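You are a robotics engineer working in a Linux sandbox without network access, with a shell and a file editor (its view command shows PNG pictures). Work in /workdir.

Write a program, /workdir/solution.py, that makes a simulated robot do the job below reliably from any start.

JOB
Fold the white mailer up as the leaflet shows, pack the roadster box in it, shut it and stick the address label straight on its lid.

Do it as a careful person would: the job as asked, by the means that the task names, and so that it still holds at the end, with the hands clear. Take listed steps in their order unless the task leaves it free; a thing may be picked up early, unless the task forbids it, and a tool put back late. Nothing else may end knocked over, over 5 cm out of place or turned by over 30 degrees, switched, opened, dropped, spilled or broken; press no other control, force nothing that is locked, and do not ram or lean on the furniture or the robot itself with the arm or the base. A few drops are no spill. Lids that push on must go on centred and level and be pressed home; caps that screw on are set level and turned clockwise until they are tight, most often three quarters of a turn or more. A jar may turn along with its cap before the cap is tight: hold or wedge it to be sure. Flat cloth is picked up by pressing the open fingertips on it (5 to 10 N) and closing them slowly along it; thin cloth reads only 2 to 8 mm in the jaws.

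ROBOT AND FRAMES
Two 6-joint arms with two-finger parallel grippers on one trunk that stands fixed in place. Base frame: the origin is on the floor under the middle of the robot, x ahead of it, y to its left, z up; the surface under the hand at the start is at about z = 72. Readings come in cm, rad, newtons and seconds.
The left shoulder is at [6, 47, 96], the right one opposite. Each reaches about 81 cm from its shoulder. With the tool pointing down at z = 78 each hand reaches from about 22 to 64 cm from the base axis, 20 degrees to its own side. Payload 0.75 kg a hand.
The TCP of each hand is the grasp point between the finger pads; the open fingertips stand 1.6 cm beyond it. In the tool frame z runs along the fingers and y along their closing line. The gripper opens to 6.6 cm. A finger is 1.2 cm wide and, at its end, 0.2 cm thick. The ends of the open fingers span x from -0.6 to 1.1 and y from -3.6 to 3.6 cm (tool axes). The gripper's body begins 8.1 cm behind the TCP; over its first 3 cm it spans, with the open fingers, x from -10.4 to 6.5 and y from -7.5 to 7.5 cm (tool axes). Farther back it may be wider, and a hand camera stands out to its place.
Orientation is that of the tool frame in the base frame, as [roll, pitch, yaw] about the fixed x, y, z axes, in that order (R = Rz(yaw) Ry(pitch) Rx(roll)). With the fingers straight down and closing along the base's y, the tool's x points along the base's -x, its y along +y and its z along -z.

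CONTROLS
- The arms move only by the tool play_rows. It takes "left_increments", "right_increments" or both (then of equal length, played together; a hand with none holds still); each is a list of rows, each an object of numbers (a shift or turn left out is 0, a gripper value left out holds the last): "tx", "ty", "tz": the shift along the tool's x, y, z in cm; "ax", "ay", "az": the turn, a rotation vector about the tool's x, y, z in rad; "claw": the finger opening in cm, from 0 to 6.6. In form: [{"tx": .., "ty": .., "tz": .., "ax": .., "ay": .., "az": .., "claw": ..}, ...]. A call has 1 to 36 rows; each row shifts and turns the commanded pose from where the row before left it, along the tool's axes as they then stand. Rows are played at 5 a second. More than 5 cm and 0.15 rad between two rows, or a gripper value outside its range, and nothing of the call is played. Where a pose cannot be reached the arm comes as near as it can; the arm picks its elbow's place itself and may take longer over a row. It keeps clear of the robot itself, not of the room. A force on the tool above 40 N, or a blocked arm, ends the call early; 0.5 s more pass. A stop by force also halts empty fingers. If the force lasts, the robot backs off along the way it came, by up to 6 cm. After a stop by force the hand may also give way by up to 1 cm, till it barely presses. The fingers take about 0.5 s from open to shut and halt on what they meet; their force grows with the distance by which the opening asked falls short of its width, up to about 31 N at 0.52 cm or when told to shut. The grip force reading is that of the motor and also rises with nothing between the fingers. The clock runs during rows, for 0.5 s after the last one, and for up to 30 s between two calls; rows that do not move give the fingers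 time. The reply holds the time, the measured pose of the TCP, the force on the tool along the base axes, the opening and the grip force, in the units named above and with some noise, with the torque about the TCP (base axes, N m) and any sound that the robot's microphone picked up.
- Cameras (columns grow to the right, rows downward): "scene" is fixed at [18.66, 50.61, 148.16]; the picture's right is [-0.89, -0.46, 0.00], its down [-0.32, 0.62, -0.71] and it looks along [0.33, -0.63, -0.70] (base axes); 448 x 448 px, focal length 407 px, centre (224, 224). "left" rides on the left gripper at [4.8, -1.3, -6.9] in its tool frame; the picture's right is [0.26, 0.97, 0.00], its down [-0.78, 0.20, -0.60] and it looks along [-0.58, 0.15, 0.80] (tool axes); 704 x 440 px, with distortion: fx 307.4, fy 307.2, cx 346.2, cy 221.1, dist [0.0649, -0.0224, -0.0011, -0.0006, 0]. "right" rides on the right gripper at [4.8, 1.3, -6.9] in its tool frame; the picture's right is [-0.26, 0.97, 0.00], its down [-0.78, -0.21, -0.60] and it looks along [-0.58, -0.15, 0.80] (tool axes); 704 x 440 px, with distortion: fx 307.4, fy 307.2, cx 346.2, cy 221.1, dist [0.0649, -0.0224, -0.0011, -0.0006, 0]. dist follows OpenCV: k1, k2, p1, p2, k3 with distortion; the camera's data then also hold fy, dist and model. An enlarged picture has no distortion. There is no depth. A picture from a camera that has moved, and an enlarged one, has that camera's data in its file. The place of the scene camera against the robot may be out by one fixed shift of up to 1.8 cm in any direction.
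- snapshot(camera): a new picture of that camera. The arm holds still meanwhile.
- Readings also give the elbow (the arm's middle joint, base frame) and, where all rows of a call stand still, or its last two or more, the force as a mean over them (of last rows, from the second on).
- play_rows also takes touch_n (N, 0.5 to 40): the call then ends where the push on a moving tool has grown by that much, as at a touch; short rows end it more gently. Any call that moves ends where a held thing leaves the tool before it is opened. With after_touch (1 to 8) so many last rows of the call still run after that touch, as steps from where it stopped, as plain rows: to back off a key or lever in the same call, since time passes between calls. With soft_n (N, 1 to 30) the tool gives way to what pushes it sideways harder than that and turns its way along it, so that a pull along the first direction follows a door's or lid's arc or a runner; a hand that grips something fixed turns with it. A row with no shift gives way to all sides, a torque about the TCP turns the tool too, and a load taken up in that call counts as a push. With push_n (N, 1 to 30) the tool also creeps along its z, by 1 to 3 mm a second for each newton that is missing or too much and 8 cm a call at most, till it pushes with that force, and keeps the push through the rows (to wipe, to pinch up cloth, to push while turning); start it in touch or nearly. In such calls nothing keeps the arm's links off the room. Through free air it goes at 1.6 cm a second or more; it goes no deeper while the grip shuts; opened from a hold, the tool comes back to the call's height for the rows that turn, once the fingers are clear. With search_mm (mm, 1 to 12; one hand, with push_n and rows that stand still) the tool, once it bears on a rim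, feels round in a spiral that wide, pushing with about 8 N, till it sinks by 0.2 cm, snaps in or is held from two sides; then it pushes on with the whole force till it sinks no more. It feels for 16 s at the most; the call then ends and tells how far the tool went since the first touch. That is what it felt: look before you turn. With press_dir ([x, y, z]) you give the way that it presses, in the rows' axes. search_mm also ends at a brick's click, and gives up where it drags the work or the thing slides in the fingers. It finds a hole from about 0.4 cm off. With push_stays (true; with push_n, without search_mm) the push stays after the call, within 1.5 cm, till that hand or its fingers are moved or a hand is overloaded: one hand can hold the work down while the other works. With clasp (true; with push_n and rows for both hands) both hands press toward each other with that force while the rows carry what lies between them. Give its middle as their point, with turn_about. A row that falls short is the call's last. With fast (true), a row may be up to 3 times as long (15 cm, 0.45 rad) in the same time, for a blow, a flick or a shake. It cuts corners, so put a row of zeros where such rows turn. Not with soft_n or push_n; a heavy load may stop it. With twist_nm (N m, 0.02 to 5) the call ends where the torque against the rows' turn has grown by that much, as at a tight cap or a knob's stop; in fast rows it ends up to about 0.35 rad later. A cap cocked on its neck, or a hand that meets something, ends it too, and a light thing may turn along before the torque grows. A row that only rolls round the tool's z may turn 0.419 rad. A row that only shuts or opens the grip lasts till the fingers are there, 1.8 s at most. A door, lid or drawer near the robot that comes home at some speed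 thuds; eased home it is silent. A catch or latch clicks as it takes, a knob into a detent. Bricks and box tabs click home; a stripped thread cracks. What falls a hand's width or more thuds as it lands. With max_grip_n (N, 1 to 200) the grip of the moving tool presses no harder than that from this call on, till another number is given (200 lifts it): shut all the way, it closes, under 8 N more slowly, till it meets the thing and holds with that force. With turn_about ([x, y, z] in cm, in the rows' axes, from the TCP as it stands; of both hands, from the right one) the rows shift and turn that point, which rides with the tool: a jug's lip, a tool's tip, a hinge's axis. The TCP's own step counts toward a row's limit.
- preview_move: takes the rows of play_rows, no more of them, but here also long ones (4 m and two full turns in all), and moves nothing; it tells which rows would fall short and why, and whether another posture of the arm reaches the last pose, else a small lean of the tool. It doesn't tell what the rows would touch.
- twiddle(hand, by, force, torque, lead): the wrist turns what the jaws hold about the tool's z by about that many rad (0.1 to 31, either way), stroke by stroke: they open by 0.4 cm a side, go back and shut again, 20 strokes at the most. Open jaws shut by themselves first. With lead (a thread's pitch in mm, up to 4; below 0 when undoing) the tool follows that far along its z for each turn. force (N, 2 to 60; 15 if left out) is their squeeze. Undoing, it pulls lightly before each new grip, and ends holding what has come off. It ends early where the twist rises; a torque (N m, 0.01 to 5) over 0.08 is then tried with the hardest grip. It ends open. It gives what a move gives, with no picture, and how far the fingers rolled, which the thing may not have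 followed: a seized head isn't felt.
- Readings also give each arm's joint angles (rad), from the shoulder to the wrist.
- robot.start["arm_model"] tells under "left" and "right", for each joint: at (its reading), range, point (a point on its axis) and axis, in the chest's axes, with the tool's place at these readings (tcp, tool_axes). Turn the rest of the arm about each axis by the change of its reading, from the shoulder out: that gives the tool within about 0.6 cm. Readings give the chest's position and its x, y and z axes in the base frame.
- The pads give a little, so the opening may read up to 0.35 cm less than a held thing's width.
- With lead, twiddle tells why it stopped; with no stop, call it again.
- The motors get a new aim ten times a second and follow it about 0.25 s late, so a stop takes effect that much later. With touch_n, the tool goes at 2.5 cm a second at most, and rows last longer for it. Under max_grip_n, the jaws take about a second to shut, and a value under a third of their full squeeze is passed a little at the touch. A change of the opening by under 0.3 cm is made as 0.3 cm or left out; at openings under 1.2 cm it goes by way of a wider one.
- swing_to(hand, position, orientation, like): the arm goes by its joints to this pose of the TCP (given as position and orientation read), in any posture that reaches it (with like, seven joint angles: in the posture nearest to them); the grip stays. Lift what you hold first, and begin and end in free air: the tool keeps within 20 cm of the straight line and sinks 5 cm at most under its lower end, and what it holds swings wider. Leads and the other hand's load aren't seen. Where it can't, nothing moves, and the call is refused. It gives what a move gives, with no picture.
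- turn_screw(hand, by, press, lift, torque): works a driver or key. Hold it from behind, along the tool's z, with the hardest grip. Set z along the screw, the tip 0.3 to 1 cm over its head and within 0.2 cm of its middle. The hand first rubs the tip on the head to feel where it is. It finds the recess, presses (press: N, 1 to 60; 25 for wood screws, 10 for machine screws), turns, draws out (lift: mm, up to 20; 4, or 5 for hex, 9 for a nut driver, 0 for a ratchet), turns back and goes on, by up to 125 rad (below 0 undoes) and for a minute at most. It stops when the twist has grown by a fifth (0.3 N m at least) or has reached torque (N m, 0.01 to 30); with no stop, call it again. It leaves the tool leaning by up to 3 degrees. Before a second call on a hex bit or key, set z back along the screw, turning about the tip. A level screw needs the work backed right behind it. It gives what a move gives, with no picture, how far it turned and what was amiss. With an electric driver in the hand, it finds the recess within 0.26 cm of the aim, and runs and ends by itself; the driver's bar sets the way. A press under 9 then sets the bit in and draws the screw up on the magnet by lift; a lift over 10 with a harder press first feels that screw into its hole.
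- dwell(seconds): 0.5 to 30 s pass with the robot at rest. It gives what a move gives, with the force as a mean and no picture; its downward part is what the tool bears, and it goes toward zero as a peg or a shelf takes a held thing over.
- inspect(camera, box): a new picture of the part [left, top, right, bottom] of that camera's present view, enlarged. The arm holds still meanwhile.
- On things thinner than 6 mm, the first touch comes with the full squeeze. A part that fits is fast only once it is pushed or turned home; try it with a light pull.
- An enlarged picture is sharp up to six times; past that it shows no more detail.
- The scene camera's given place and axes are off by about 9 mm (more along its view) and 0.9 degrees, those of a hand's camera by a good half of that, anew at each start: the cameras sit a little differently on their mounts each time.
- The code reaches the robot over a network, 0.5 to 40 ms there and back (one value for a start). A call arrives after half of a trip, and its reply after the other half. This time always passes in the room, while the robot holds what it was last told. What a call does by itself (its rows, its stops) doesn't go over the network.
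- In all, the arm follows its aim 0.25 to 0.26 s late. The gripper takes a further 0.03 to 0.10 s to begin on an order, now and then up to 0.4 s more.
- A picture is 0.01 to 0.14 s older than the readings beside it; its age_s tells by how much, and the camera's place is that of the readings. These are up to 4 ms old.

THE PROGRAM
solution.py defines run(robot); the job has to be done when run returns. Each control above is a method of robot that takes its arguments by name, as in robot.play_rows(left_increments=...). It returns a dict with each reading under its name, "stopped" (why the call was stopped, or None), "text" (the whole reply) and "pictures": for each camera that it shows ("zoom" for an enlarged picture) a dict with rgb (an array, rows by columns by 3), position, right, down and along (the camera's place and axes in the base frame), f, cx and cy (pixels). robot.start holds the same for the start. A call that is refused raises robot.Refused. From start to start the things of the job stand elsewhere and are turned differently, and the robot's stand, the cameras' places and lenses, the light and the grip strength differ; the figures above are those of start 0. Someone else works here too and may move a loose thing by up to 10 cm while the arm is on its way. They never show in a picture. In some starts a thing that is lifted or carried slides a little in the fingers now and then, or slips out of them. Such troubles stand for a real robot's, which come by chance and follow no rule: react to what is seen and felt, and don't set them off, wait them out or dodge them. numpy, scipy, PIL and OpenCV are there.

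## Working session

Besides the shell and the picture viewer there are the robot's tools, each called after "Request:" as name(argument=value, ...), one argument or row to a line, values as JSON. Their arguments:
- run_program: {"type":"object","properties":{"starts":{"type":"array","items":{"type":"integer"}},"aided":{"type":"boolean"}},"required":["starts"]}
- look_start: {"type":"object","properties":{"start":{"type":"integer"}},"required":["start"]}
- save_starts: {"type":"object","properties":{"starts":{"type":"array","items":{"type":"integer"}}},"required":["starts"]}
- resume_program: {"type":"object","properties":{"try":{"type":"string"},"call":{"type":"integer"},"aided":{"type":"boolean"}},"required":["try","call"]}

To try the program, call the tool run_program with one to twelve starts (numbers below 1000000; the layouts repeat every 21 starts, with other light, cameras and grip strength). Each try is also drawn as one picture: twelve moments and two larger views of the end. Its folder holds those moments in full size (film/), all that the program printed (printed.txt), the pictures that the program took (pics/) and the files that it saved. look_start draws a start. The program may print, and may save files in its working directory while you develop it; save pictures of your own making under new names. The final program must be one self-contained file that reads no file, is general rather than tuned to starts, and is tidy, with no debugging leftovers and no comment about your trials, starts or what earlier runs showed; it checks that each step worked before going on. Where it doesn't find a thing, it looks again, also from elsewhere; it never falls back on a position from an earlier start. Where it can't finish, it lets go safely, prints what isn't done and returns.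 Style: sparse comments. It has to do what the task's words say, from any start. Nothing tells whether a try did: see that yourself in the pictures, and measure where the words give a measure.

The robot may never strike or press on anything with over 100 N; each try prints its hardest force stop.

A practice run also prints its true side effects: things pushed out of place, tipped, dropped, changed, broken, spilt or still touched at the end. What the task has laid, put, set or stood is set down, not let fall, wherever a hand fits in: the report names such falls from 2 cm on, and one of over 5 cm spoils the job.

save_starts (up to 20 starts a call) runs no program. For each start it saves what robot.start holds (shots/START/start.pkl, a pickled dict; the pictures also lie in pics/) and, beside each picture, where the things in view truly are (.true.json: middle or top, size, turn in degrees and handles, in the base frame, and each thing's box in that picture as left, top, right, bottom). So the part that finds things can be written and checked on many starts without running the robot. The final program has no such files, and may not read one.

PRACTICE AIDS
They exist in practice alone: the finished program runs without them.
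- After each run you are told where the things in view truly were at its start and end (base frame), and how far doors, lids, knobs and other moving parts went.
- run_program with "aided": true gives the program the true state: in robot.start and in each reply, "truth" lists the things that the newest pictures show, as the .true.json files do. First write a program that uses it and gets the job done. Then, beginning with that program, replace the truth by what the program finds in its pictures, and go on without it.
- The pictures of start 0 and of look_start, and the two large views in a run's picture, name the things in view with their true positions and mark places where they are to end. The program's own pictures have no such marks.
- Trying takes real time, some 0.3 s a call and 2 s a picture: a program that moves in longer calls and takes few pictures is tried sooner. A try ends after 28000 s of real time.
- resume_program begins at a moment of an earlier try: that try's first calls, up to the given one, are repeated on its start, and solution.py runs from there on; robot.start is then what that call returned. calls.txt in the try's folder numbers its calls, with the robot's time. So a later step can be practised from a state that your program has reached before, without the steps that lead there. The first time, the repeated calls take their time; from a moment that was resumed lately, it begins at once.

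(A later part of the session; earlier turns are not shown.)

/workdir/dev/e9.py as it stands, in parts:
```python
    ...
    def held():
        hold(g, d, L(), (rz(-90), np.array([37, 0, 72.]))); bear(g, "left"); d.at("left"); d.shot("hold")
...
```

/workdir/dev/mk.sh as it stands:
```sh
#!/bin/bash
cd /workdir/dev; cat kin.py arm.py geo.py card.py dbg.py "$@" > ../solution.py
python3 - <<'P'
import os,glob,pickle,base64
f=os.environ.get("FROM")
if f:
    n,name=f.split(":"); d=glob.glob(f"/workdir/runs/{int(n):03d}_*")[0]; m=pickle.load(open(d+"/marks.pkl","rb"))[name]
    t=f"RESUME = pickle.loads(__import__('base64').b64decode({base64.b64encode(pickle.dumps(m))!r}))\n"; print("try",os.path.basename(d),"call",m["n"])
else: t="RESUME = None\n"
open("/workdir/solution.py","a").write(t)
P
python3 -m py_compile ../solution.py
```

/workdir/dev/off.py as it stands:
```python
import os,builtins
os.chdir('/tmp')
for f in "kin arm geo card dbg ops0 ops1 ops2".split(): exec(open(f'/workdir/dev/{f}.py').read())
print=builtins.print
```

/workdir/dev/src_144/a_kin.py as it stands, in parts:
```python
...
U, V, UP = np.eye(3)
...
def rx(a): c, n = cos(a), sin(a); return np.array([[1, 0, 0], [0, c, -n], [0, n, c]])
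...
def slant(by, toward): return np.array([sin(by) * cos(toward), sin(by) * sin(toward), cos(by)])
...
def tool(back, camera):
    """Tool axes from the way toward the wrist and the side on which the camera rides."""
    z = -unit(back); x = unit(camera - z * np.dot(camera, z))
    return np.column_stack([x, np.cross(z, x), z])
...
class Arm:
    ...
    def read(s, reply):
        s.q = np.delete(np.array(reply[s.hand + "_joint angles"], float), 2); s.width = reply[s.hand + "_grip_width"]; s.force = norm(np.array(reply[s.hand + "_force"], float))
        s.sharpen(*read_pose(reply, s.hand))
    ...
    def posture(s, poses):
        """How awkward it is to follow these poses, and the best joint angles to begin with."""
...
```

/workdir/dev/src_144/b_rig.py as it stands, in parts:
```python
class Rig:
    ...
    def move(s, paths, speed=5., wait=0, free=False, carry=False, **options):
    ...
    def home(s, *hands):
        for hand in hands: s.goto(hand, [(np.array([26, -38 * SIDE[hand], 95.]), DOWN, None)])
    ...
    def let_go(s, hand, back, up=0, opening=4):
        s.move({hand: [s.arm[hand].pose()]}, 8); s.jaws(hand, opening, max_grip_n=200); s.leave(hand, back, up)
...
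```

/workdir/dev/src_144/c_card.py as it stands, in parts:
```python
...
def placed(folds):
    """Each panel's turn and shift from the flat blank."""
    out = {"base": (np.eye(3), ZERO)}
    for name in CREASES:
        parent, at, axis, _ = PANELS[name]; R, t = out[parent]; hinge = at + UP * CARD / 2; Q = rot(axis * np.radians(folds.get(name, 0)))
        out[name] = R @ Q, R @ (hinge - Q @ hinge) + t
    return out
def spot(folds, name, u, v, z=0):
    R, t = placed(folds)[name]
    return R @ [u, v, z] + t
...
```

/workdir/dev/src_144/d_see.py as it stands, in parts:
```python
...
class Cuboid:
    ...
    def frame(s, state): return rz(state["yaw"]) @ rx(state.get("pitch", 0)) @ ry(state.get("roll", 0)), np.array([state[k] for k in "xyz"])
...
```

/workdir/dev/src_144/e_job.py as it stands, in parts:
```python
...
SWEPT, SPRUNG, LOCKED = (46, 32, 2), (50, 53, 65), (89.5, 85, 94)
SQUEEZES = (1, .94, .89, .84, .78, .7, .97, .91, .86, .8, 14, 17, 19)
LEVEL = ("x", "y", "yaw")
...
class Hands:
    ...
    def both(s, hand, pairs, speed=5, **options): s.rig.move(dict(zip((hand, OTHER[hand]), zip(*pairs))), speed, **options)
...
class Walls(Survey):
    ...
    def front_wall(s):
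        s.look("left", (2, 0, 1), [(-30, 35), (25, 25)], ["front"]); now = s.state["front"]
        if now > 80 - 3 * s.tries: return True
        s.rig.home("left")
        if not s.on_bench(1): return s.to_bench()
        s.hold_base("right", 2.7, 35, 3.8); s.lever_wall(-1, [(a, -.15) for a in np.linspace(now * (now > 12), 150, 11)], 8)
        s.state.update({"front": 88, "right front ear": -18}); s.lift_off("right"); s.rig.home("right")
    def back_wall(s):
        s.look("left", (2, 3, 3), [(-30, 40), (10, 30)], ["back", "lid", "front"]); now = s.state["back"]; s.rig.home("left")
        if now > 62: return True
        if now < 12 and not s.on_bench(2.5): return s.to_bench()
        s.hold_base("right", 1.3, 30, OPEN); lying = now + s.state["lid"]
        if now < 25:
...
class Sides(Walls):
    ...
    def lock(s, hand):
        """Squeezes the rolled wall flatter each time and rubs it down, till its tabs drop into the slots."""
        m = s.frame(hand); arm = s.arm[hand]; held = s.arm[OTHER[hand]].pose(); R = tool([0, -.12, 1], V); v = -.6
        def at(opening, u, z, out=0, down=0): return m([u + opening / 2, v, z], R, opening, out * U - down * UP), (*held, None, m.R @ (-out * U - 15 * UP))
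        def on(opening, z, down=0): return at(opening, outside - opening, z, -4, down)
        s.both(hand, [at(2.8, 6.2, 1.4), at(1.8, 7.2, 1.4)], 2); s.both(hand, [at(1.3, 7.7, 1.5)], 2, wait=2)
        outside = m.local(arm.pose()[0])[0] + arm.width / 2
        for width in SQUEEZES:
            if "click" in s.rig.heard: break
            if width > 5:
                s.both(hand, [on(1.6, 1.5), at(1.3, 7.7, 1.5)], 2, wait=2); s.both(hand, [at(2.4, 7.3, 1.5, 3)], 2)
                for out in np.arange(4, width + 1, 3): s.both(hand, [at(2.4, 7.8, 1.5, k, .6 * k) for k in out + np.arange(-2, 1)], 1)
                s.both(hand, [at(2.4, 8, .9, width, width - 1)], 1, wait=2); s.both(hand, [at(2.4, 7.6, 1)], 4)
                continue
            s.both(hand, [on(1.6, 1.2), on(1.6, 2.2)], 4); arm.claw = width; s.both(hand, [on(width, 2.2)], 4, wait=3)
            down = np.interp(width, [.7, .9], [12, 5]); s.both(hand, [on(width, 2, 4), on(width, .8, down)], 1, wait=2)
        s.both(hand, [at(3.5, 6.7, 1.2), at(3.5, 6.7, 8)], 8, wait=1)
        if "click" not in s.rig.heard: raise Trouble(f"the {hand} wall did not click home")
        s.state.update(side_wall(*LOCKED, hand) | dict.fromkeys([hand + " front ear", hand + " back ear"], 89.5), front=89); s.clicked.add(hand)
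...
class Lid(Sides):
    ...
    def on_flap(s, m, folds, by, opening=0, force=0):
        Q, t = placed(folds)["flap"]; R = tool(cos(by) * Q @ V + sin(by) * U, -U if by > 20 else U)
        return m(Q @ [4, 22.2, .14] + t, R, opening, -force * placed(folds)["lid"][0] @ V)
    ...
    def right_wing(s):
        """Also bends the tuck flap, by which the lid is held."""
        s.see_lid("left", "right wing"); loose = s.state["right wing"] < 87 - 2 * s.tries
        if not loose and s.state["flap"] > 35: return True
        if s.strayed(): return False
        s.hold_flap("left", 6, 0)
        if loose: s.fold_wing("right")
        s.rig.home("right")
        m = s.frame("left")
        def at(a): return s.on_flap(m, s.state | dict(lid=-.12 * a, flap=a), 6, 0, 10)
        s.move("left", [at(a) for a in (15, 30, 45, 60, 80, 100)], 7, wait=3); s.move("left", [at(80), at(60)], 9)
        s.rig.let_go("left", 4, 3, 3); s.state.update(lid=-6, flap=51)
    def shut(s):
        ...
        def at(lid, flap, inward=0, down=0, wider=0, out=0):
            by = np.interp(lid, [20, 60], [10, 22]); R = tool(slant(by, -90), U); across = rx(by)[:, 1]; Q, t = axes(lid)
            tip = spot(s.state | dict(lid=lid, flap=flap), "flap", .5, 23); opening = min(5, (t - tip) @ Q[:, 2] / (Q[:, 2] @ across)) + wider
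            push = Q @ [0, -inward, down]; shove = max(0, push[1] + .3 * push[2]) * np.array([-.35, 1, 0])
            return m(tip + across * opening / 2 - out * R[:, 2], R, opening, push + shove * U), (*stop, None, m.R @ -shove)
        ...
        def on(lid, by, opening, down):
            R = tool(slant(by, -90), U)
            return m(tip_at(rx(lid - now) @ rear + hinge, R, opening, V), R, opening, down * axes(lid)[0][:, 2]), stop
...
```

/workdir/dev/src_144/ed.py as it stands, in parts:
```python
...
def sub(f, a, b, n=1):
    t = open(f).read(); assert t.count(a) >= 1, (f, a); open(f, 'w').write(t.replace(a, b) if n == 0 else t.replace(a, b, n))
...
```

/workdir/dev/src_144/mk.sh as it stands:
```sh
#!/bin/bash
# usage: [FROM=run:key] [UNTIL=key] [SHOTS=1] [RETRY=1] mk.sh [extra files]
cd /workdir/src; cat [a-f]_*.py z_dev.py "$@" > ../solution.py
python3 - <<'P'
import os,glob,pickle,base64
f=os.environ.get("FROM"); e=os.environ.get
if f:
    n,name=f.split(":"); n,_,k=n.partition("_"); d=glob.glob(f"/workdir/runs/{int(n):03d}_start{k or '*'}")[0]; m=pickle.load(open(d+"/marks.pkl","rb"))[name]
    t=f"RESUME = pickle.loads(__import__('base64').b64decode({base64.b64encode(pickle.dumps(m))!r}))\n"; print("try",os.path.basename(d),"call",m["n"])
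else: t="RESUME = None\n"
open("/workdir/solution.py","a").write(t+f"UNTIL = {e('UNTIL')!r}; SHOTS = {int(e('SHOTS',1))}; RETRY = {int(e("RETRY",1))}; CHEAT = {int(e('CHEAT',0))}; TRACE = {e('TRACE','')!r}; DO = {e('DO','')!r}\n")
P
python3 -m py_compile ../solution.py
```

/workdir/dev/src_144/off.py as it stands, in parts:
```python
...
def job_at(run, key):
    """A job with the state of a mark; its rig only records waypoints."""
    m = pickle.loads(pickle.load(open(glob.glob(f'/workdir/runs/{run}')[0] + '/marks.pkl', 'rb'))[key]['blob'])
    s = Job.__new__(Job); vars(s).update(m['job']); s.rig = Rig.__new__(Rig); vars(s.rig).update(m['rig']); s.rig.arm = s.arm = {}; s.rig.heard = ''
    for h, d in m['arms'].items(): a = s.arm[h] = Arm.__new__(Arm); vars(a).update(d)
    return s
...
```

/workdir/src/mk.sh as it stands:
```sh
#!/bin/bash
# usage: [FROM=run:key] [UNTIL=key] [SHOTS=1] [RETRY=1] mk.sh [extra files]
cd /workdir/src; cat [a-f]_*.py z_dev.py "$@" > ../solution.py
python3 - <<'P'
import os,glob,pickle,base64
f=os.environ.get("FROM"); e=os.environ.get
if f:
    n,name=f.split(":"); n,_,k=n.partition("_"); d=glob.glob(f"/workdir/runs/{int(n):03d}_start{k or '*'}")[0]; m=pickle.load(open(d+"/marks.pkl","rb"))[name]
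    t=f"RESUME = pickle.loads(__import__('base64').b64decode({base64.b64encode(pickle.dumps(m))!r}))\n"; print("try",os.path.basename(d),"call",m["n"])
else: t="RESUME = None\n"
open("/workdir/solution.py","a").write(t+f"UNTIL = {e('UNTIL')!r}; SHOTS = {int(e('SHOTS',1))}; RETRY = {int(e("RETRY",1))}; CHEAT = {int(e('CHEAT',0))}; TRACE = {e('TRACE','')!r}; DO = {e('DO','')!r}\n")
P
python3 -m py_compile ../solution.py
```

```bash
cd /workdir/src; cat d_see.py
```

```text
"#Seeing"
DIRECTIONS = 12
class View:
    """A hand camera's picture with its place, what the robot hides in it, and its edges by direction."""
    def __init__(s, rig, hand, picture):
        s.arm = rig.arm[hand]; s.q = s.arm.q; s.lens = picture; s.eye, s.axes = s.arm.camera(s.q)
        s.rgb = picture["rgb"].astype(np.float32); hidden = np.zeros(s.rgb.shape[:2], np.uint8); other = rig.arm[OTHER[hand]]
        for part in s.arm.parts(s.q, s.arm.width)[:2] + other.parts(other.q, other.width):
            part = part[(part - s.eye) @ s.axes[:, 2] > 1.5]
            if len(part): cv2.fillConvexPoly(hidden, cv2.convexHull(np.int32(s.project(part))), 1)
        hidden[:1] = hidden[-1:] = hidden[:, :1] = hidden[:, -1:] = 1
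        s.free = cv2.distanceTransform(1 - hidden, cv2.DIST_L2, 3) > 7
        light = cv2.GaussianBlur(np.log(s.rgb + 15), (0, 0), .7); light = 2 * light - light.mean(2, keepdims=True)
        x, y = np.meshgrid(*[np.arange(-5., 6)] * 2); edges = []; mean = np.full((1, 3), 1 / 3)
        for a in np.arange(DIRECTIONS) * 180 / DIRECTIONS:
            line = np.exp(-(x * cos(a) + y * sin(a)) ** 2 / .5 - (y * cos(a) - x * sin(a)) ** 2 / 18); line[line < .05] = 0
            smooth = cv2.filter2D(light, -1, line / line.sum()); sobel = np.outer([1, 2, 1], [-1, 0, 1]) / 8
            across, along = [cv2.sqrt(cv2.transform(cv2.filter2D(smooth, -1, sobel * cos(b) + sobel.T * sin(b)) ** 2, mean)) for b in (a, a + 90)]
            edge = np.maximum(0, across - along / 2); edges.append(np.maximum(0, edge - .6 * cv2.blur(edge, (13, 13))))
        s.edges = np.array(edges); s.supports = {}
    def project(s, points):
        d = (points - s.eye) @ s.axes; depth = np.maximum(d[..., 2], .5); x, y = d[..., 0] / depth, d[..., 1] / depth
        k1, k2, p1, p2, _ = s.lens["dist"]; r2 = np.minimum(x * x + y * y, 2); k = 1 + k1 * r2 + k2 * r2 * r2
        x, y = x * k + 2 * p1 * x * y + p2 * (r2 + 2 * x * x), y * k + p1 * (r2 + 2 * y * y) + 2 * p2 * x * y
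        return np.clip(np.stack([s.lens["f"] * x + s.lens["cx"], s.lens["fy"] * y + s.lens["cy"]], -1) - .5, -9000, 9000)
    def pixel(s, at): return np.clip(np.rint(at[..., 1]).astype(int), 0, s.free.shape[0] - 1), np.clip(np.rint(at[..., 0]).astype(int), 0, s.free.shape[1] - 1)
    def trace(s, points, tangents):
        """Where bits of edge lie in the picture, their normals, direction bins and lengths in pixels."""
        at = s.project(points); step = s.project(points + tangents / 2) - s.project(points - tangents / 2); length = norm(step) + 1e-9
        bins = np.rint(np.arctan2(step[..., 0], -step[..., 1]) / np.pi * DIRECTIONS).astype(int) % DIRECTIONS
        return at, step[..., ::-1] * [-1, 1] / length[..., None], bins, np.minimum(length, 8) * s.free[s.pixel(at)]
    def support(s, slack):
        """How much more of an edge there is within so many pixels than chance would give."""
        if slack not in s.supports:
            disc = cv2.getStructuringElement(cv2.MORPH_ELLIPSE, (2 * slack + 1,) * 2)
            near = [cv2.GaussianBlur(cv2.dilate(e ** 2 / (e ** 2 + .025 ** 2), disc), (0, 0), .4 + slack / 2) for e in s.edges]
            s.supports[slack] = np.array([n - .25 - .5 * cv2.blur(n, (41, 41)) for n in near])
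        return s.supports[slack]
    def snap(s, points, tangents, weights, reach):
        """The likeliest edge across each bit of edge: its place, the normal and a weight."""
        at, normals, bins, lengths = s.trace(points, tangents); offsets = np.arange(-2 * reach, 2 * reach + .1, .5); each = np.arange(len(at))
        line = at[:, None] + offsets[:, None] * normals[:, None]
        found = map_coordinates(s.edges, [bins[:, None] + 0 * offsets, line[..., 1], line[..., 0]], order=1) * s.free[s.pixel(line)]
        before, here, after = found[:, :-2], found[:, 1:-1], found[:, 2:]
        merit = here / (here + .04) * (here >= before) * (here > after) * np.exp(-(offsets[1:-1] / reach) ** 2 / 2); best = merit.argmax(1)
        before, here, after = before[each, best], here[each, best], after[each, best]
        offset = offsets[best + 1] + np.clip((after - before) / (2 * here - before - after + 1e-9), -1, 1) / 4
        return at + offset[:, None] * normals, normals, weights * lengths / 8 * (merit.max(1) > 0) * here ** 2 / (here ** 2 + .025 ** 2)
    def paleness(s):
        """1 where a lit pixel has the colour of card, -1 where that of the table, 0 where it cannot be told."""
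        rgb = cv2.GaussianBlur(s.rgb, (0, 0), 1.2) + 5; blue = np.log(rgb[..., 2] / rgb[..., 0])
        lit = s.free & (rgb[..., 0] > .5 * np.percentile(rgb[s.free, 0], 85)); wood, card = np.percentile(blue[lit], [7, 93])
        return lit * np.clip(5 * (blue - (wood + card) / 2) / max(.3, card - wood), -1, 1)
    def border(s, image, points, tangents, reach):
        """Like snap, for where an image turns from 1 inside an outline to -1 outside."""
        at, normals, _, lengths = s.trace(points, tangents); offsets = np.arange(-reach, reach + 1)
        total = np.cumsum(image[s.pixel(at[:, None] + offsets[:, None] * normals[:, None])], 1); peak = total.max(1)
        return at + (offsets[total.argmax(1), None] + .5) * normals, normals, lengths / 8 * np.clip(np.minimum(peak, peak - total[:, -1]) / 5 - .4, 0, 1)
    def flatten(s, image, z, xs, ys):
        """An image of the picture's size laid on a level plane; 0 where the plane is not seen."""
        at = s.project(grid(xs, ys, [z])).reshape(len(xs), len(ys), 2)
        return np.float32((image * s.free)[s.pixel(at)])
def outline_bits(outline, step=.5):
    """The middles of short bits of an outline, and the bits as vectors."""
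    corners = np.c_[outline, np.zeros(len(outline))]; middles, bits = [], []
    for a, b in zip(corners, np.roll(corners, -1, 0)):
        count = max(1, round(norm(b - a) / step)); middles += [a + (b - a) * (k + .5) / count for k in range(count)]; bits += [(b - a) / count] * count
    return np.array(middles), np.array(bits)
class Mailer:
    """The mailer's edges for a state, which holds x, y and yaw and the angle of each crease."""
    def __init__(s):
        s.bits = {}
        for name, (_, _, _, outline) in PANELS.items():
            points, bits = outline_bits(outline); outward = np.cross(unit(bits), UP)
            if name == "base":
                for u, v in grid([-8.08, 8.08], [-2.65, 2.65]):
                    slot, across = outline_bits(np.array([(-.23, -1.05), (-.23, 1.05), (.23, 1.05), (.23, -1.05)]) + [u, v])
                    points, bits, outward = np.r_[points, slot], np.r_[bits, across], np.r_[outward, np.cross(unit(across), UP)]
            crease = np.full(len(points), "", object)
            for other in PANELS:
                if other != name and (PANELS[other][0] == name or PANELS[name][0] == other):
                    crease[within(other, points + .08 * outward)] = other if PANELS[other][0] == name else name
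            s.bits[name] = np.r_[points, points + CARD * UP], np.r_[bits, bits], np.r_[outward, outward], np.r_[crease, crease]
    def frames(s, state):
        Z = rz(state["yaw"])
        return {name: (Z @ R, Z @ t + [state["x"], state["y"], TABLE]) for name, (R, t) in placed(state).items()}
    def edges(s, state):
        frames = s.frames(state)
        return np.vstack([s.bits[name][0] @ R.T + t for name, (R, t) in frames.items()]), np.vstack([s.bits[name][1] @ R.T for name, (R, _) in frames.items()])
    def shown(s, state, eye):
        """How surely each bit of edge shows from there."""
        frames = s.frames(state); weights = []; owners = []
        for name, (R, t) in frames.items():
            points, _, outward, crease = s.bits[name]; toward = unit(R.T @ (eye - t) - points)
            facing = toward[:, 2] * np.sign(points[:, 2] - CARD / 2) > 0; rim = (toward * outward).sum(1) > .15
            weight = np.where(facing, 1, .5 * rim)
            for other in set(crease) - {""}: weight[crease == other] *= np.clip((abs(state[other]) - 20) / 80, 0, .6)
            weights.append(weight); owners += [name] * len(points)
        weights = np.concatenate(weights); live = np.flatnonzero(weights); points = s.edges(state)[0][live]; owners = np.array(owners)[live]
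        for name, (R, t) in frames.items():
            local = (points - t) @ R; ray = unit(R.T @ (eye - t) - local)
            for face in (0, CARD):
                far = (face - local[:, 2]) / (ray[:, 2] + 1e-9); behind = np.flatnonzero((far > .25) & (owners != name))
                weights[live[behind[within(name, local[behind] + far[behind, None] * ray[behind])]]] = 0
        return weights
MAILER = Mailer()
def evidence(shape, state, views, slack=1):
    """The length of the shape's edges that the pictures bear out, less what they don't, and the whole length in view."""
    points, tangents = shape.edges(state); total = whole = 0
    for view in views:
        at, _, bins, lengths = view.trace(points, tangents); lengths = lengths * shape.shown(state, view.eye)
        total += lengths @ view.support(slack)[(bins, *view.pixel(at))]; whole += lengths.sum()
    return total, whole
def slide_over(shape, state, views, reach, turn, step, slack):
    """The place and yaw near the state's that the pictures bear out best."""
    shifts = grid(*[np.arange(-reach, reach + .01, step)] * 2, [0]); weights = [shape.shown(state, view.eye) for view in views]; best = -np.inf, state
    for yaw in state["yaw"] + np.linspace(-turn, turn, 2 * int(turn / step / 5) + 1):
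        points, tangents = shape.edges(state | dict(yaw=yaw)); total = 0
        for view, weight in zip(views, weights):
            some = np.flatnonzero(weight)[::2]; _, _, bins, lengths = view.trace(points[some], tangents[some])
            pixel = view.pixel(view.project(points[some] + shifts[:, None]))
            total = total + (view.support(slack)[(bins, *pixel)] * view.free[pixel]) @ (weight[some] * np.where(lengths > 0, lengths, 4))
        x, y, _ = shifts[total.argmax()]
        if total.max() > best[0]: best = total.max(), state | dict(x=state["x"] + x, y=state["y"] + y, yaw=yaw)
    return best[1]
def refine(shape, state, doubts, views, reaches=(4, 3, 2, 1.5, 1.5), masks=None):
    """Fits the named parts of a state to the edges nearby, or to the borders of masks; doubts tells how far off each may be."""
    names = list(doubts); scale = np.array(list(doubts.values()), float); first = np.array([state[name] for name in names]); state = dict(state)
    for reach in reaches:
        points, tangents = shape.edges(state); nudged = np.array([shape.edges(state | {name: state[name] + .01 * doubts[name]})[0] for name in names]); terms = []
        for k, view in enumerate(views):
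            weights = shape.shown(state, view.eye); live = weights > 0; at = view.project(points[live])
            goal, normals, weights = view.border(masks[k], points[live], tangents[live], reach) if masks else view.snap(points[live], tangents[live], weights[live], reach)
            terms.append((((view.project(nudged[:, live]) - at) * normals).sum(2).T / .01, ((goal - at) * normals).sum(1), weights))
        slopes, misses, weights = map(np.concatenate, zip(*terms)); off = ([state[name] for name in names] - first) / scale; step = 0 * off
        for _ in range(4):
            trust = weights / (1 + (2 * (misses - slopes @ step) / reach) ** 2) / 4
            step = np.linalg.solve(slopes.T * trust @ slopes + np.eye(len(names)), slopes.T @ (trust * misses) - off)
        state.update(zip(names, first + (off + step) * scale))
    return state
RESTS = dict(front=(0, 96), back=(0, 96), lid=(-27, 93), flap=(-6, 96), ear=(-27, 96), wing=(-6, 108), outer=(0, 90), top=(0, 96), inner=(0, 99))
def scan(state, name, views):
    """The angle of one crease that the pictures bear out best."""
    least, most = RESTS[name.split()[-1]]
    return state | {name: max(np.arange(least, most + 1, 3.), key=lambda a: evidence(MAILER, state | {name: a}, views, 2)[0] - min(10, .4 * abs(a - state[name])))}
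def fit_mailer(state, views, unsure, others, reach):
    """The state that the pictures show, and the share of its edges that they bear out.

    unsure names the creases that may stand anyhow; others lists sets of angles that are worth a try.
    """
    doubts = dict(x=.5, y=.5, yaw=2) | dict.fromkeys(CREASES, 2)
    if reach > 4: state = slide_over(MAILER, state, views, reach, 40, 1, 7)
    for _ in range(3):
        before = state; state = slide_over(MAILER, state, views, min(reach, 2.4), 3 * min(reach, 2.4), .3, 2)
        state = refine(MAILER, state, dict(x=.3, y=.3, yaw=1), views, (3, 2))
        state = max([state | other for other in ({}, *others)], key=lambda option: evidence(MAILER, option, views, 3)[0])
        for name in unsure: state = scan(state, name, views)
        if all(abs(state[name] - before[name]) < 10 for name in unsure): break
    state = refine(MAILER, state, doubts | dict.fromkeys(unsure, 4), views); total, whole = evidence(MAILER, state, views)
    return state, total / max(whole, 300)
def best_match(score, xs, ys, patches, yaws):
    """Where weighted outlines fit a score map best, as the share of a perfect fit and the pose."""
    step = xs[1] - xs[0]; half = int(max(norm(np.array(outline)).max() + rim for outline, rim, _ in patches) / step) + 1; best = -1, None
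    for yaw in yaws:
        pattern = np.zeros((2 * half + 1,) * 2, np.float32)
        for outline, rim, weight in patches:
            corners = [np.int32(np.rint(((np.array(outline) @ rz(yaw)[:2, :2].T)[:, ::-1] / step + half) * 16))]
            cv2.fillPoly(pattern, corners, weight, shift=4)
            if rim: cv2.polylines(pattern, corners, True, weight, int(2 * rim / step), shift=4)
        fit = cv2.filter2D(score, -1, pattern, borderType=cv2.BORDER_CONSTANT) / np.abs(pattern).sum(); i, j = np.unravel_index(fit.argmax(), fit.shape)
        if fit[i, j] > best[0]: best = fit[i, j], dict(x=xs[i], y=ys[j], yaw=yaw)
    return best
FLAT = dict.fromkeys(CREASES, 0.)
def find_blank(view):
    xs, ys = np.arange(8, 68, .4), np.arange(-55, 45, .4); outlines = [panel[3] for panel in PANELS.values()]
    patches = [(outline, 2.5, -2) for outline in outlines] + [(outline, 0, 1) for outline in outlines]
    share, pose = best_match(view.flatten(view.paleness(), TABLE, xs, ys), xs, ys, patches, range(-180, 180, 4))
    return FLAT | pose if share > .25 else None
def sight_blank(view, state):
    """Moves the view's camera to where it sees the flat blank as it does; gives that place in the blank's axes, or None."""
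    points, tangents = MAILER.edges(state); live = MAILER.shown(state, view.eye) > .9; points, tangents = points[live], tangents[live]; pale = view.paleness()
    def misses(change):
        view.eye, view.axes = eye + change[:3], rot(change[3:]) @ axes
        return ((view.project(points) - goal) * normals).sum(1)
    for reach in (50, 50, 35, 25, 15, 10, 4, 3, 2, 1.5, 1.5):
        goal, normals, weights = view.border(pale, points, tangents, reach) if reach > 5 else view.snap(points, tangents, 1, reach)
        eye, axes = view.eye, view.axes; change = np.zeros(6)
        first = misses(change); slopes = np.column_stack([(misses(nudge) - first) / 1e-4 for nudge in 1e-4 * np.eye(6)])
        for _ in range(5):
            trust = weights / (1 + (3 * (first + slopes @ change) / reach) ** 2); certainty = slopes.T * trust @ slopes + np.diag([1, 1, 1, 900, 900, 900]) * reach
            change = -np.linalg.solve(certainty, slopes.T @ (trust * first))
        good = (np.abs(misses(change)) < 1.2) & (weights > .1)
    if good.sum() < max(70, .6 * (view.trace(points, tangents)[3] > 0).sum()): return None
    Z = rz(state["yaw"]); both = np.kron(np.eye(2), Z)
    spread = both.T @ np.linalg.inv(certainty) @ both * 2 + np.diag([.05, .05, .05, .002, .002, .002]) ** 2
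    return view.arm, view.q, Z.T @ (view.eye - [state["x"], state["y"], TABLE]), Z.T @ view.axes, np.linalg.inv(np.linalg.cholesky(spread))
ERROR_SIZES = np.r_[np.radians([2, 2, 2, 4, 3, 3]), [.6] * 3, np.radians([.6] * 3), [.35] * 3, np.radians([.6] * 3)]
def calibrate(arms, layouts):
    """Fits the arms' errors and the blank's poses to the sightings; layouts pairs each pose with those made of it."""
    def misses(x):
        for arm, errors in zip(arms, x[:36].reshape(2, 18)): arm.errors = errors * ERROR_SIZES
        out = [x[:36] / 2]
        for (px, py, yaw), (_, sightings) in zip(x[36:].reshape(-1, 3), layouts):
            for arm, q, eye, axes, whiten in sightings:
                p, R = arm.camera(q); miss = whiten @ np.r_[rz(-yaw) @ (p - [px, py, TABLE]) - eye, cv2.Rodrigues(rz(-yaw) @ R @ axes.T)[0][:, 0]]
                out.append(miss / (1 + miss @ miss / 30) ** .25)
        return np.concatenate(out)
    x = np.concatenate([arm.errors / ERROR_SIZES for arm in arms] + [[state[k] for k in ("x", "y", "yaw")] for state, _ in layouts])
    x = least_squares(misses, x, ftol=1e-5).x; left = misses(x)[36:]
    for pose, (state, _) in zip(x[36:].reshape(-1, 3), layouts): state.update(zip(("x", "y", "yaw"), pose))
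    for arm in arms: arm.goal = arm.pose(arm.wanted)
    left = norm(left.reshape(-1, 6))
    if left.max() < 8: return left
    sightings, k = [(sightings, k) for _, sightings in layouts for k in range(len(sightings))][left.argmax()]; del sightings[k]
    return calibrate(arms, layouts)
class Cuboid:
    """The outline of a box whose state holds x, y, yaw and the height z of its middle."""
    def __init__(s, size):
        s.half = np.array(size) / 2; bits = []
        for axis, side in grid([0, 1, 2], [-1, 1]):
            axes = np.roll(np.eye(3), -axis - 1, 0) * [[1], [side], [side]]; a, b, c = np.abs(axes) @ s.half
            if not a * b: continue
            points, along = outline_bits([(-a, -b), (a, -b), (a, b), (-a, b)], .25)
            bits.append(np.stack([points + c * UP, along, 0 * along + UP, np.cross(unit(along), UP)]) @ axes)
        s.points, s.along, s.faces, s.beside = np.concatenate(bits, 1)
    def frame(s, state): return rz(state["yaw"]) @ rx(state.get("pitch", 0)) @ ry(state.get("roll", 0)), np.array([state[k] for k in "xyz"])
    def edges(s, state):
        R, t = s.frame(state)
        return s.points @ R.T + t, s.along @ R.T
    def shown(s, state, eye):
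        R, t = s.frame(state); toward = R.T @ (eye - t) - s.points
        return 1. * ((toward * s.faces).sum(1) > 0) * (((toward * s.beside).sum(1) < 0) | (s.half[2] == 0))
    def overlap(s, state, view, mask):
        """How well the outline and a mask agree, from 0 to 1."""
        inside = cv2.fillConvexPoly(np.zeros(mask.shape, np.uint8), cv2.convexHull(np.int32(view.project(s.edges(state)[0]))), 1)
        around = (cv2.dilate(inside, np.ones((17, 17))) > 0) & view.free; inside = inside > 0; mask = mask > 0
        return (inside & mask & around).sum() / max(1, ((inside | mask) & around).sum(), .7 * inside.sum())
BOX, BOX_TOP, LABEL = Cuboid([10, 4.4, 3.4]), Cuboid([10, 4.4, 0]), Cuboid([6, 8, 0])
def rectangle(u, v, far=None): return [(-u, -v), (u, -v), (u, far or v), (-u, far or v)]
def filled(mask, gap):
    mask = cv2.morphologyEx(np.uint8(mask), cv2.MORPH_CLOSE, cv2.getStructuringElement(cv2.MORPH_ELLIPSE, (gap, gap)))
    for contour in cv2.findContours(mask, cv2.RETR_LIST, cv2.CHAIN_APPROX_SIMPLE)[0]:
        if cv2.contourArea(contour, True) > 0 and cv2.contourArea(contour) < 900: cv2.drawContours(mask, [contour], 0, 1, -1)
    return mask
def gaudy(view):
    """1 where a pixel has the box's yellow, red or blue, and -1 elsewhere."""
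    red, green, blue = cv2.split(cv2.GaussianBlur(view.rgb, (0, 0), .8) + 2)
    return view.free * (2. * filled(((blue < .33 * red) | (green < .5 * red) | (blue > 1.5 * red + 5)) & (green < 1.05 * np.maximum(red, blue)), 5) - 1)
def find_box(view, floor=TABLE):
    """The box's sides show their colours in some lights only, so its top alone is tried too."""
    xs, ys = np.arange(15, 68, .4), np.arange(-30, 52, .4); mask = gaudy(view); fits = []
    _, pose = best_match(view.flatten(mask, floor + 3.4, xs, ys), xs, ys, [(rectangle(6, 3.4), 1.5, -.5), (rectangle(6, 3.4), 0, 0), (rectangle(5, 2.2), 0, 1)], range(0, 180, 10))
    for shape in (BOX, BOX_TOP):
        state = refine(shape, pose | dict(z=floor + 3.4 - shape.half[2]), dict(x=2, y=2, yaw=20), [view], (25, 20, 12, 8, 6), [mask])
        fits.append((shape.overlap(state, view, mask), state))
    share, state = max(fits, key=lambda fit: fit[0])
    return state if share > .7 else None
def papery(view):
    """1 where a pixel has the label's white, print included, -1 where the feeder's dark grey, and -0.4 elsewhere."""
    red, _, blue = cv2.split(cv2.GaussianBlur(view.rgb, (0, 0), .7) + 2); bright = np.percentile(red[view.free], 85)
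    tint = np.percentile((blue / red)[view.free & (red > .5 * bright)], 15)
    return view.free * np.where(filled((blue > 1.22 * tint * red) & (red > .55 * bright), 7), 1, np.where(red < .5 * bright, -1, -.4))
def find_label(view, z=TABLE + 7.5):
    xs, ys = np.arange(20, 72, .3), np.arange(-66, -10, .3); mask = papery(view)
    _, pose = best_match(view.flatten(mask, z, xs, ys), xs, ys, [(rectangle(4.8, 1.8, 9), 0, -1), (rectangle(3, 4), .6, -.5), (rectangle(3, 4), 0, 1)], range(-180, 180, 6))
    state = refine(LABEL, pose | dict(z=z), dict(x=2, y=2, yaw=15), [view], (15, 10, 8, 6), [mask])
    return state if LABEL.overlap(state, view, mask) > .75 else None
def inky(view):
    """1 where a pixel lies in black print, and -1 where it is blank."""
    grey = view.rgb.max(2); blank = cv2.morphologyEx(grey, cv2.MORPH_CLOSE, np.ones((25, 25)))
    return np.clip(13 * (1 - cv2.blur(grey / (blank + 1), (5, 5))) - 1.8, -1, 1)
def find_print(view, lid, z):
    """How well the label's barcode and heading are matched on the lid, and where."""
    xs, ys = lid["x"] + np.arange(-4.6, 4.6, .15), lid["y"] + np.arange(-7.2, 7.2, .15)
    patches = [(rectangle(3, 4), 0, -.6), (rectangle(2.2, -.1, 2.1), 0, 0), (rectangle(2, 3.2, -.9), 0, 1), (rectangle(2, -2.2, 3.4), 0, 1)]
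    return best_match(view.flatten(inky(view), z, xs, ys), xs, ys, patches, lid["yaw"] + np.arange(-30, 31, 2))
```

```bash
cd /workdir/src; cat > /tmp/t.py <<'E'
exec(open('/workdir/src/off.py').read())
def paths(s, b0=10):
    m = s.frame("left")
    def axes(lid): return placed(s.state | dict(lid=lid))["lid"]
    def at(lid, flap, inward=0, down=0, wider=0, out=0):
        by = np.interp(lid, [20, 60], [b0, 22]); R = tool(slant(by, -90), U); across = rx(by)[:, 1]; Q, t = axes(lid)
        tip = spot(s.state | dict(lid=lid, flap=flap), "flap", .5, 23); opening = min(5, (t - tip) @ Q[:, 2] / (Q[:, 2] @ across)) + wider
        return m(tip + across * opening / 2 - out * R[:, 2], R, opening)
    lid, flap = s.state["lid"], s.state["flap"]
    path = [at(lid, flap, 0, 0, 1.5)] + [at(max(min(lid + 6, 52), a), *more) for a, *more in ((-20, 75, 4, 0, 1.2), (12, 92, 8, 1, .6), (25, 108, 8.5, 3), (40, 120, 8.5, 4), (52, 126, 8.5, 4))]
    return [at(lid, flap - 12, 0, 0, 1.5, 2)] + path + [at(77, 112)]
for st in (17, 0, 2, 4, 5, 6, 7, 9, 11, 18, 19):
    s = job_at(f'144_start{st}', 'shut'); arm = s.arm['left']; out = []
    for x, y, lid in ((35.85, -1.7, -6), (36.6, 0, -6), (36.6, -2, -10), (38, -2, -10)):
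        s.state.update(x=x, y=y, lid=lid, flap=53, yaw=-89)
        for b0 in (10, 16, 22):
            P = paths(s, b0); c, q = arm.posture(P); out.append(f"{c:5.1f}" + (f"/{q[2]:.2f}" if q is not None else "     "))
        out.append('|')
    print(st, *out)
E
python3 /tmp/t.py
```

```text
17   inf        0.7/0.59   0.6/0.77 |   1.6/0.52   0.6/0.73   0.6/0.88 |   inf        4.1/0.31   0.6/0.63 |   inf        inf        1.7/0.51 |
0   2.5/0.44   0.6/0.68   0.6/0.83 |   0.6/0.63   0.6/0.80   0.6/0.93 |   inf        1.8/0.50   0.6/0.71 |   inf        inf        0.6/0.61 |
2   inf        0.7/0.61   0.6/0.78 |   1.4/0.54   0.7/0.75   0.7/0.89 |   inf        3.7/0.35   0.6/0.65 |   inf        inf        1.6/0.52 |
4   3.0/0.41   0.7/0.67   0.7/0.82 |   0.7/0.61   0.7/0.79   0.7/0.93 |   inf        2.2/0.47   0.7/0.70 |   inf        inf        0.7/0.59 |
5   2.9/0.42   0.7/0.67   0.6/0.82 |   0.7/0.61   0.7/0.79   0.7/0.93 |   inf        2.1/0.48   0.6/0.70 |   inf        inf        0.7/0.60 |
6   inf        0.7/0.62   0.7/0.79 |   1.3/0.56   0.7/0.75   0.7/0.90 |   inf        3.4/0.38   0.7/0.65 |   inf        inf        1.5/0.54 |
7   2.6/0.43   0.6/0.67   0.6/0.82 |   0.6/0.62   0.6/0.80   0.6/0.93 |   inf        1.9/0.49   0.6/0.70 |   inf        inf        0.6/0.60 |
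9   3.9/0.33   0.7/0.63   0.6/0.80 |   1.0/0.57   0.7/0.77   0.7/0.91 |   inf        2.8/0.42   0.7/0.67 |   inf        inf        1.2/0.56 |
11   4.5/0.29   0.7/0.62   0.7/0.79 |   1.2/0.56   0.7/0.76   0.7/0.90 |   inf        3.2/0.39   0.7/0.66 |   inf        inf        1.4/0.54 |
18   3.9/0.34   0.7/0.63   0.7/0.80 |   1.0/0.58   0.7/0.77   0.7/0.90 |   inf        2.9/0.42   0.7/0.67 |   inf        inf        1.2/0.56 |
19   inf        0.9/0.58   0.7/0.76 |   1.7/0.52   0.7/0.73   0.7/0.87 |   inf        4.1/0.32   0.7/0.62 |   inf        inf        1.9/0.50 |
```

```bash
cd /workdir/runs; for d in 144_* 14[123]_*; do echo $d $(grep -E "^  \[[0-9]+\] (sweep|roll)" $d/log.txt | sed -E 's/^  \[([0-9]+)\] ([a-z]+) ([lr]).*/\2\3 \1/' | awk '/sweep/{a=$2} /roll/{printf "%s:%d ", $1, $2-a; a=$2}'); done; which black yapf autopep8 ruff; python3 --version; cat ../src/dall.sh ../src/ed.py; wc ../src/[a-f]_*.py
```

```text
144_start0 rolll:41 rollr:31
144_start10 rolll:32 rollr:22
144_start11 rolll:32 rollr:27
144_start17 rolll:32 rollr:23
144_start18 rolll:35 rollr:30
144_start19 rolll:40 rollr:24
144_start2 rolll:45 rollr:26
144_start4 rolll:32 rollr:31
144_start5 rolll:44 rollr:25
144_start6 rolll:36 rollr:22
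144_start7 rolll:32 rollr:34
144_start9 rolll:35 rollr:28
141_start2 [305]:0 rolll:308
142_start2
143_start2
Python 3.13.15
#!/bin/bash
# dall.sh filter n...
f=$1; shift
for n in "$@"; do echo "import sys; sys.argv=['x']
exec(open('/workdir/src/dry1.py').read().replace(\"os.chdir('/tmp')\",\"os.makedirs('/tmp/d$n',exist_ok=True); os.chdir('/tmp/d$n')\"))
dry($n, True)" > /tmp/dry$n.py; done
printf "%s\n" "$@" | xargs -P2 -I{} sh -c 'FAST=1 OMP_NUM_THREADS=1 python3 /tmp/dry{}.py > /tmp/dry{}.txt 2>&1'
for n in "$@"; do echo $n $(grep -E "$f|STOP|Error" /tmp/dry$n.txt); done
import re
def sub(f, a, b, n=1):
    t = open(f).read(); assert t.count(a) >= 1, (f, a); open(f, 'w').write(t.replace(a, b) if n == 0 else t.replace(a, b, n))
def body(f, name, new):
    t = open(f).read(); m = re.search(r'^    def %s\(.*?(?=^    def |^class |^STEPS|^def |\Z)' % name, t, re.S | re.M); open(f, 'w').write(t[:m.start()] + new.lstrip('\n') + t[m.end():])
A, B, S, J = 'a_kin.py', 'b_rig.py', 'd_see.py', 'e_job.py'
  148  1445  9274 ../src/a_kin.py
  159  1513 11213 ../src/b_rig.py
   52   568  3755 ../src/c_card.py
  277  3165 22133 ../src/d_see.py
  483  5191 36830 ../src/e_job.py
 1119 11882 83205 totalwhich: no black in (/usr/local/sbin:/usr/local/bin:/usr/sbin:/usr/bin:/sbin:/bin)
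which: no yapf in (/usr/local/sbin:/usr/local/bin:/usr/sbin:/usr/bin:/sbin:/bin)
which: no autopep8 in (/usr/local/sbin:/usr/local/bin:/usr/sbin:/usr/bin:/sbin:/bin)
which: no ruff in (/usr/local/sbin:/usr/local/bin:/usr/sbin:/usr/bin:/sbin:/bin)
```

```bash
cd /workdir/src; cat > /tmp/e.py <<'E'
exec(open('ed.py').read())
sub(J, 'SQUEEZES = (1, .94, .89, .84, .78, .7, .97, .91, .86, .8, 14, 17, 19)', 'SQUEEZES = (1, .94, .89, .84, .78, .7, .97, .91, .86, .8)')
t = open(J).read(); a = t.index("            if width > 5:"); b = t.index("            s.both(hand, [on(1.6, 1.2), on(1.6, 2.2)], 4)"); open(J, 'w').write(t[:a] + t[b:])
sub(J, '''        """Also bends the tuck flap, by which the lid is held."""''', '''        """Folds the second wing, and then the tuck flap by which the lid is held."""''')
sub(J, '''        s.rig.home("right")
        m = s.frame("left")
        def at(a): return s.on_flap(m, s.state | dict(lid=-.12 * a, flap=a), 6, 0, 10)
        s.move("left", [at(a) for a in (15, 30, 45, 60, 80, 100)], 7, wait=3); s.move("left", [at(80), at(60)], 9)
        s.rig.let_go("left", 4, 3, 3); s.state.update(lid=-6, flap=51)
''', '''        s.rig.home("right"); s.bend_flap()
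    def bend_flap(s):
        """The lid leans back meanwhile, so that the crease cannot push the tray from under it."""
        m = s.frame("left")
        def at(lid, flap, down): return *s.on_flap(m, s.state | dict(lid=lid, flap=flap), 6)[:3], -down * UP
        s.move("left", [at(-9, 15, 14), at(-14, 30, 14), at(-17, 45, 13), at(-17, 60, 12), at(-16, 80, 11), at(-15, 100, 10)], 7, wait=3)
        s.move("left", [at(-11, 80, 10), at(-7, 60, 10)], 9); s.rig.let_go("left", 4, 3, 3); s.state.update(lid=-6, flap=51)
''')
sub(J, 'by = np.interp(lid, [20, 60], [10, 22])', 'by = np.interp(lid, [-8, 10, 20, 60], [21, 10, 10, 22])')
E
python3 /tmp/e.py; FROM=144_10:fold_wing_right DO='s.fold_wing("right"); s.rig.home("right"); s.bend_flap(); s.tries=1; THEN="right_wing"' TRACE=bend_flap,shut UNTIL=to_desk ./mk.sh
```

```text
try 144_start10 call 692
```

Request:
resume_program(
  try="144_start10",
  call=692,
  aided=true,
)

```text
start 10: the program ran to its end; ended at 1303 s after 233 calls; force stops 0; side effects: none; picture: runs/147_start10/film.png
truly, at the start (base frame, cm): white mailer middle [42.3, -16.0, 72.1], turned -102.0 degrees; roadster box middle [48.9, 16.5, 73.7], turned -46.0 degrees; white mailer inside top [42.7, -16.1, 72.3], turned -102.0 degrees; address label middle [53.9, -44.5, 79.5], turned -69.0 degrees; white mailer left front ear middle [37.1, -3.9, 72.1], turned to -0.0 degrees (shut 90.0, open 0.0); white mailer left wall top middle [45.1, -2.3, 72.1], turned to 0.0 degrees (shut 90.0, open 0.0); white mailer left outer wall middle [44.5, -5.0, 72.1], turned to -0.0 degrees (shut 90.0, open 0.0); white mailer left inner wall middle [45.6, 0.3, 72.1], turned to 0.0 degrees (shut 90.0, open 0.0); white mailer front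 wall middle [34.8, -14.5, 72.1], turned to 0.0 degrees (shut 90.0, open 0.0); white mailer right inner wall middle [39.0, -32.3, 72.1], turned to 0.0 degrees (shut 90.0, open 0.0); white mailer right wall top middle [39.5, -29.7, 72.1], turned to 0.0 degrees (shut 90.0, open 0.0); white mailer right outer wall middle [40.0, -27.0, 72.1], turned to -0.0 degrees (shut 90.0, open 0.0); white mailer left back ear middle [51.8, -7.0, 72.1], turned to 0.0 degrees (shut 90.0, open 0.0); white mailer right back ear middle [47.5, -28.0, 72.1], turned to 0.0 degrees (shut 90.0, open 0.0); white mailer right front ear middle [32.8, -25.0, 72.1], turned to -0.0 degrees (shut 90.0, open 0.0); white mailer back wall middle [49.8, -17.5, 72.1], turned to -0.0 degrees (shut 90.0, open 0.0)
truly, at the end (base frame, cm): address label middle [53.9, -44.5, 79.5], turned -69.0 degrees; white mailer tuck flap middle [29.4, 8.6, 83.4], turned to 13.7 degrees (shut 90.0, open 0.0); white mailer lid middle [33.5, 4.2, 79.8], turned to 54.6 degrees (shut 90.0, open 0.0); white mailer right lid wing middle [27.2, -0.3, 78.5], turned to 89.9 degrees (shut 90.0, open 0.0); white mailer right wall top middle [26.6, -0.9, 77.0], turned to 81.0 degrees (shut 90.0, open 0.0); white mailer back wall middle [36.4, 1.1, 74.6], turned to 90.9 degrees (shut 90.0, open 0.0); white mailer right outer wall middle [26.4, -1.1, 74.6], turned to 89.5 degrees (shut 90.0, open 0.0); white mailer left outer wall middle [39.4, 10.9, 74.6], turned to 89.5 degrees (shut 90.0, open 0.0); label feeder middle [57.9, -43.0, 75.7], turned -69.0 degrees; mailer leaflet middle [75.3, -4.1, 85.3], turned -79.0 degrees
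truly, parts that move: white mailer left front ear turns from 90 (shut) to 0 (open) degrees: -0 at the start, -0 to -0 on the way, -0 at the end; white mailer left wall top turns from 90 (shut) to 0 (open) degrees: 0 at the start, 0 to 82.4 on the way, 82.4 at the end; white mailer left outer wall turns from 90 (shut) to 0 (open) degrees: -0 at the start, -0 to 89.5 on the way, 89.5 at the end; white mailer left inner wall turns from 90 (shut) to 0 (open) degrees: 0 at the start, 0 to 96.8 on the way, 96.7 at the end; white mailer front wall turns from 90 (shut) to 0 (open) degrees: 0 at the start, 0 to 91.7 on the way, 90.2 at the end; white mailer right inner wall turns from 90 (shut) to 0 (open) degrees: 0 at the start, 0 to 98.6 on the way, 98.1 at the end; white mailer right wall top turns from 90 (shut) to 0 (open) degrees: 0 at the start, 0 to 81 on the way, 81 at the end; white mailer right outer wall turns from 90 (shut) to 0 (open) degrees: -0 at the start, -0 to 89.5 on the way, 89.5 at the end
```

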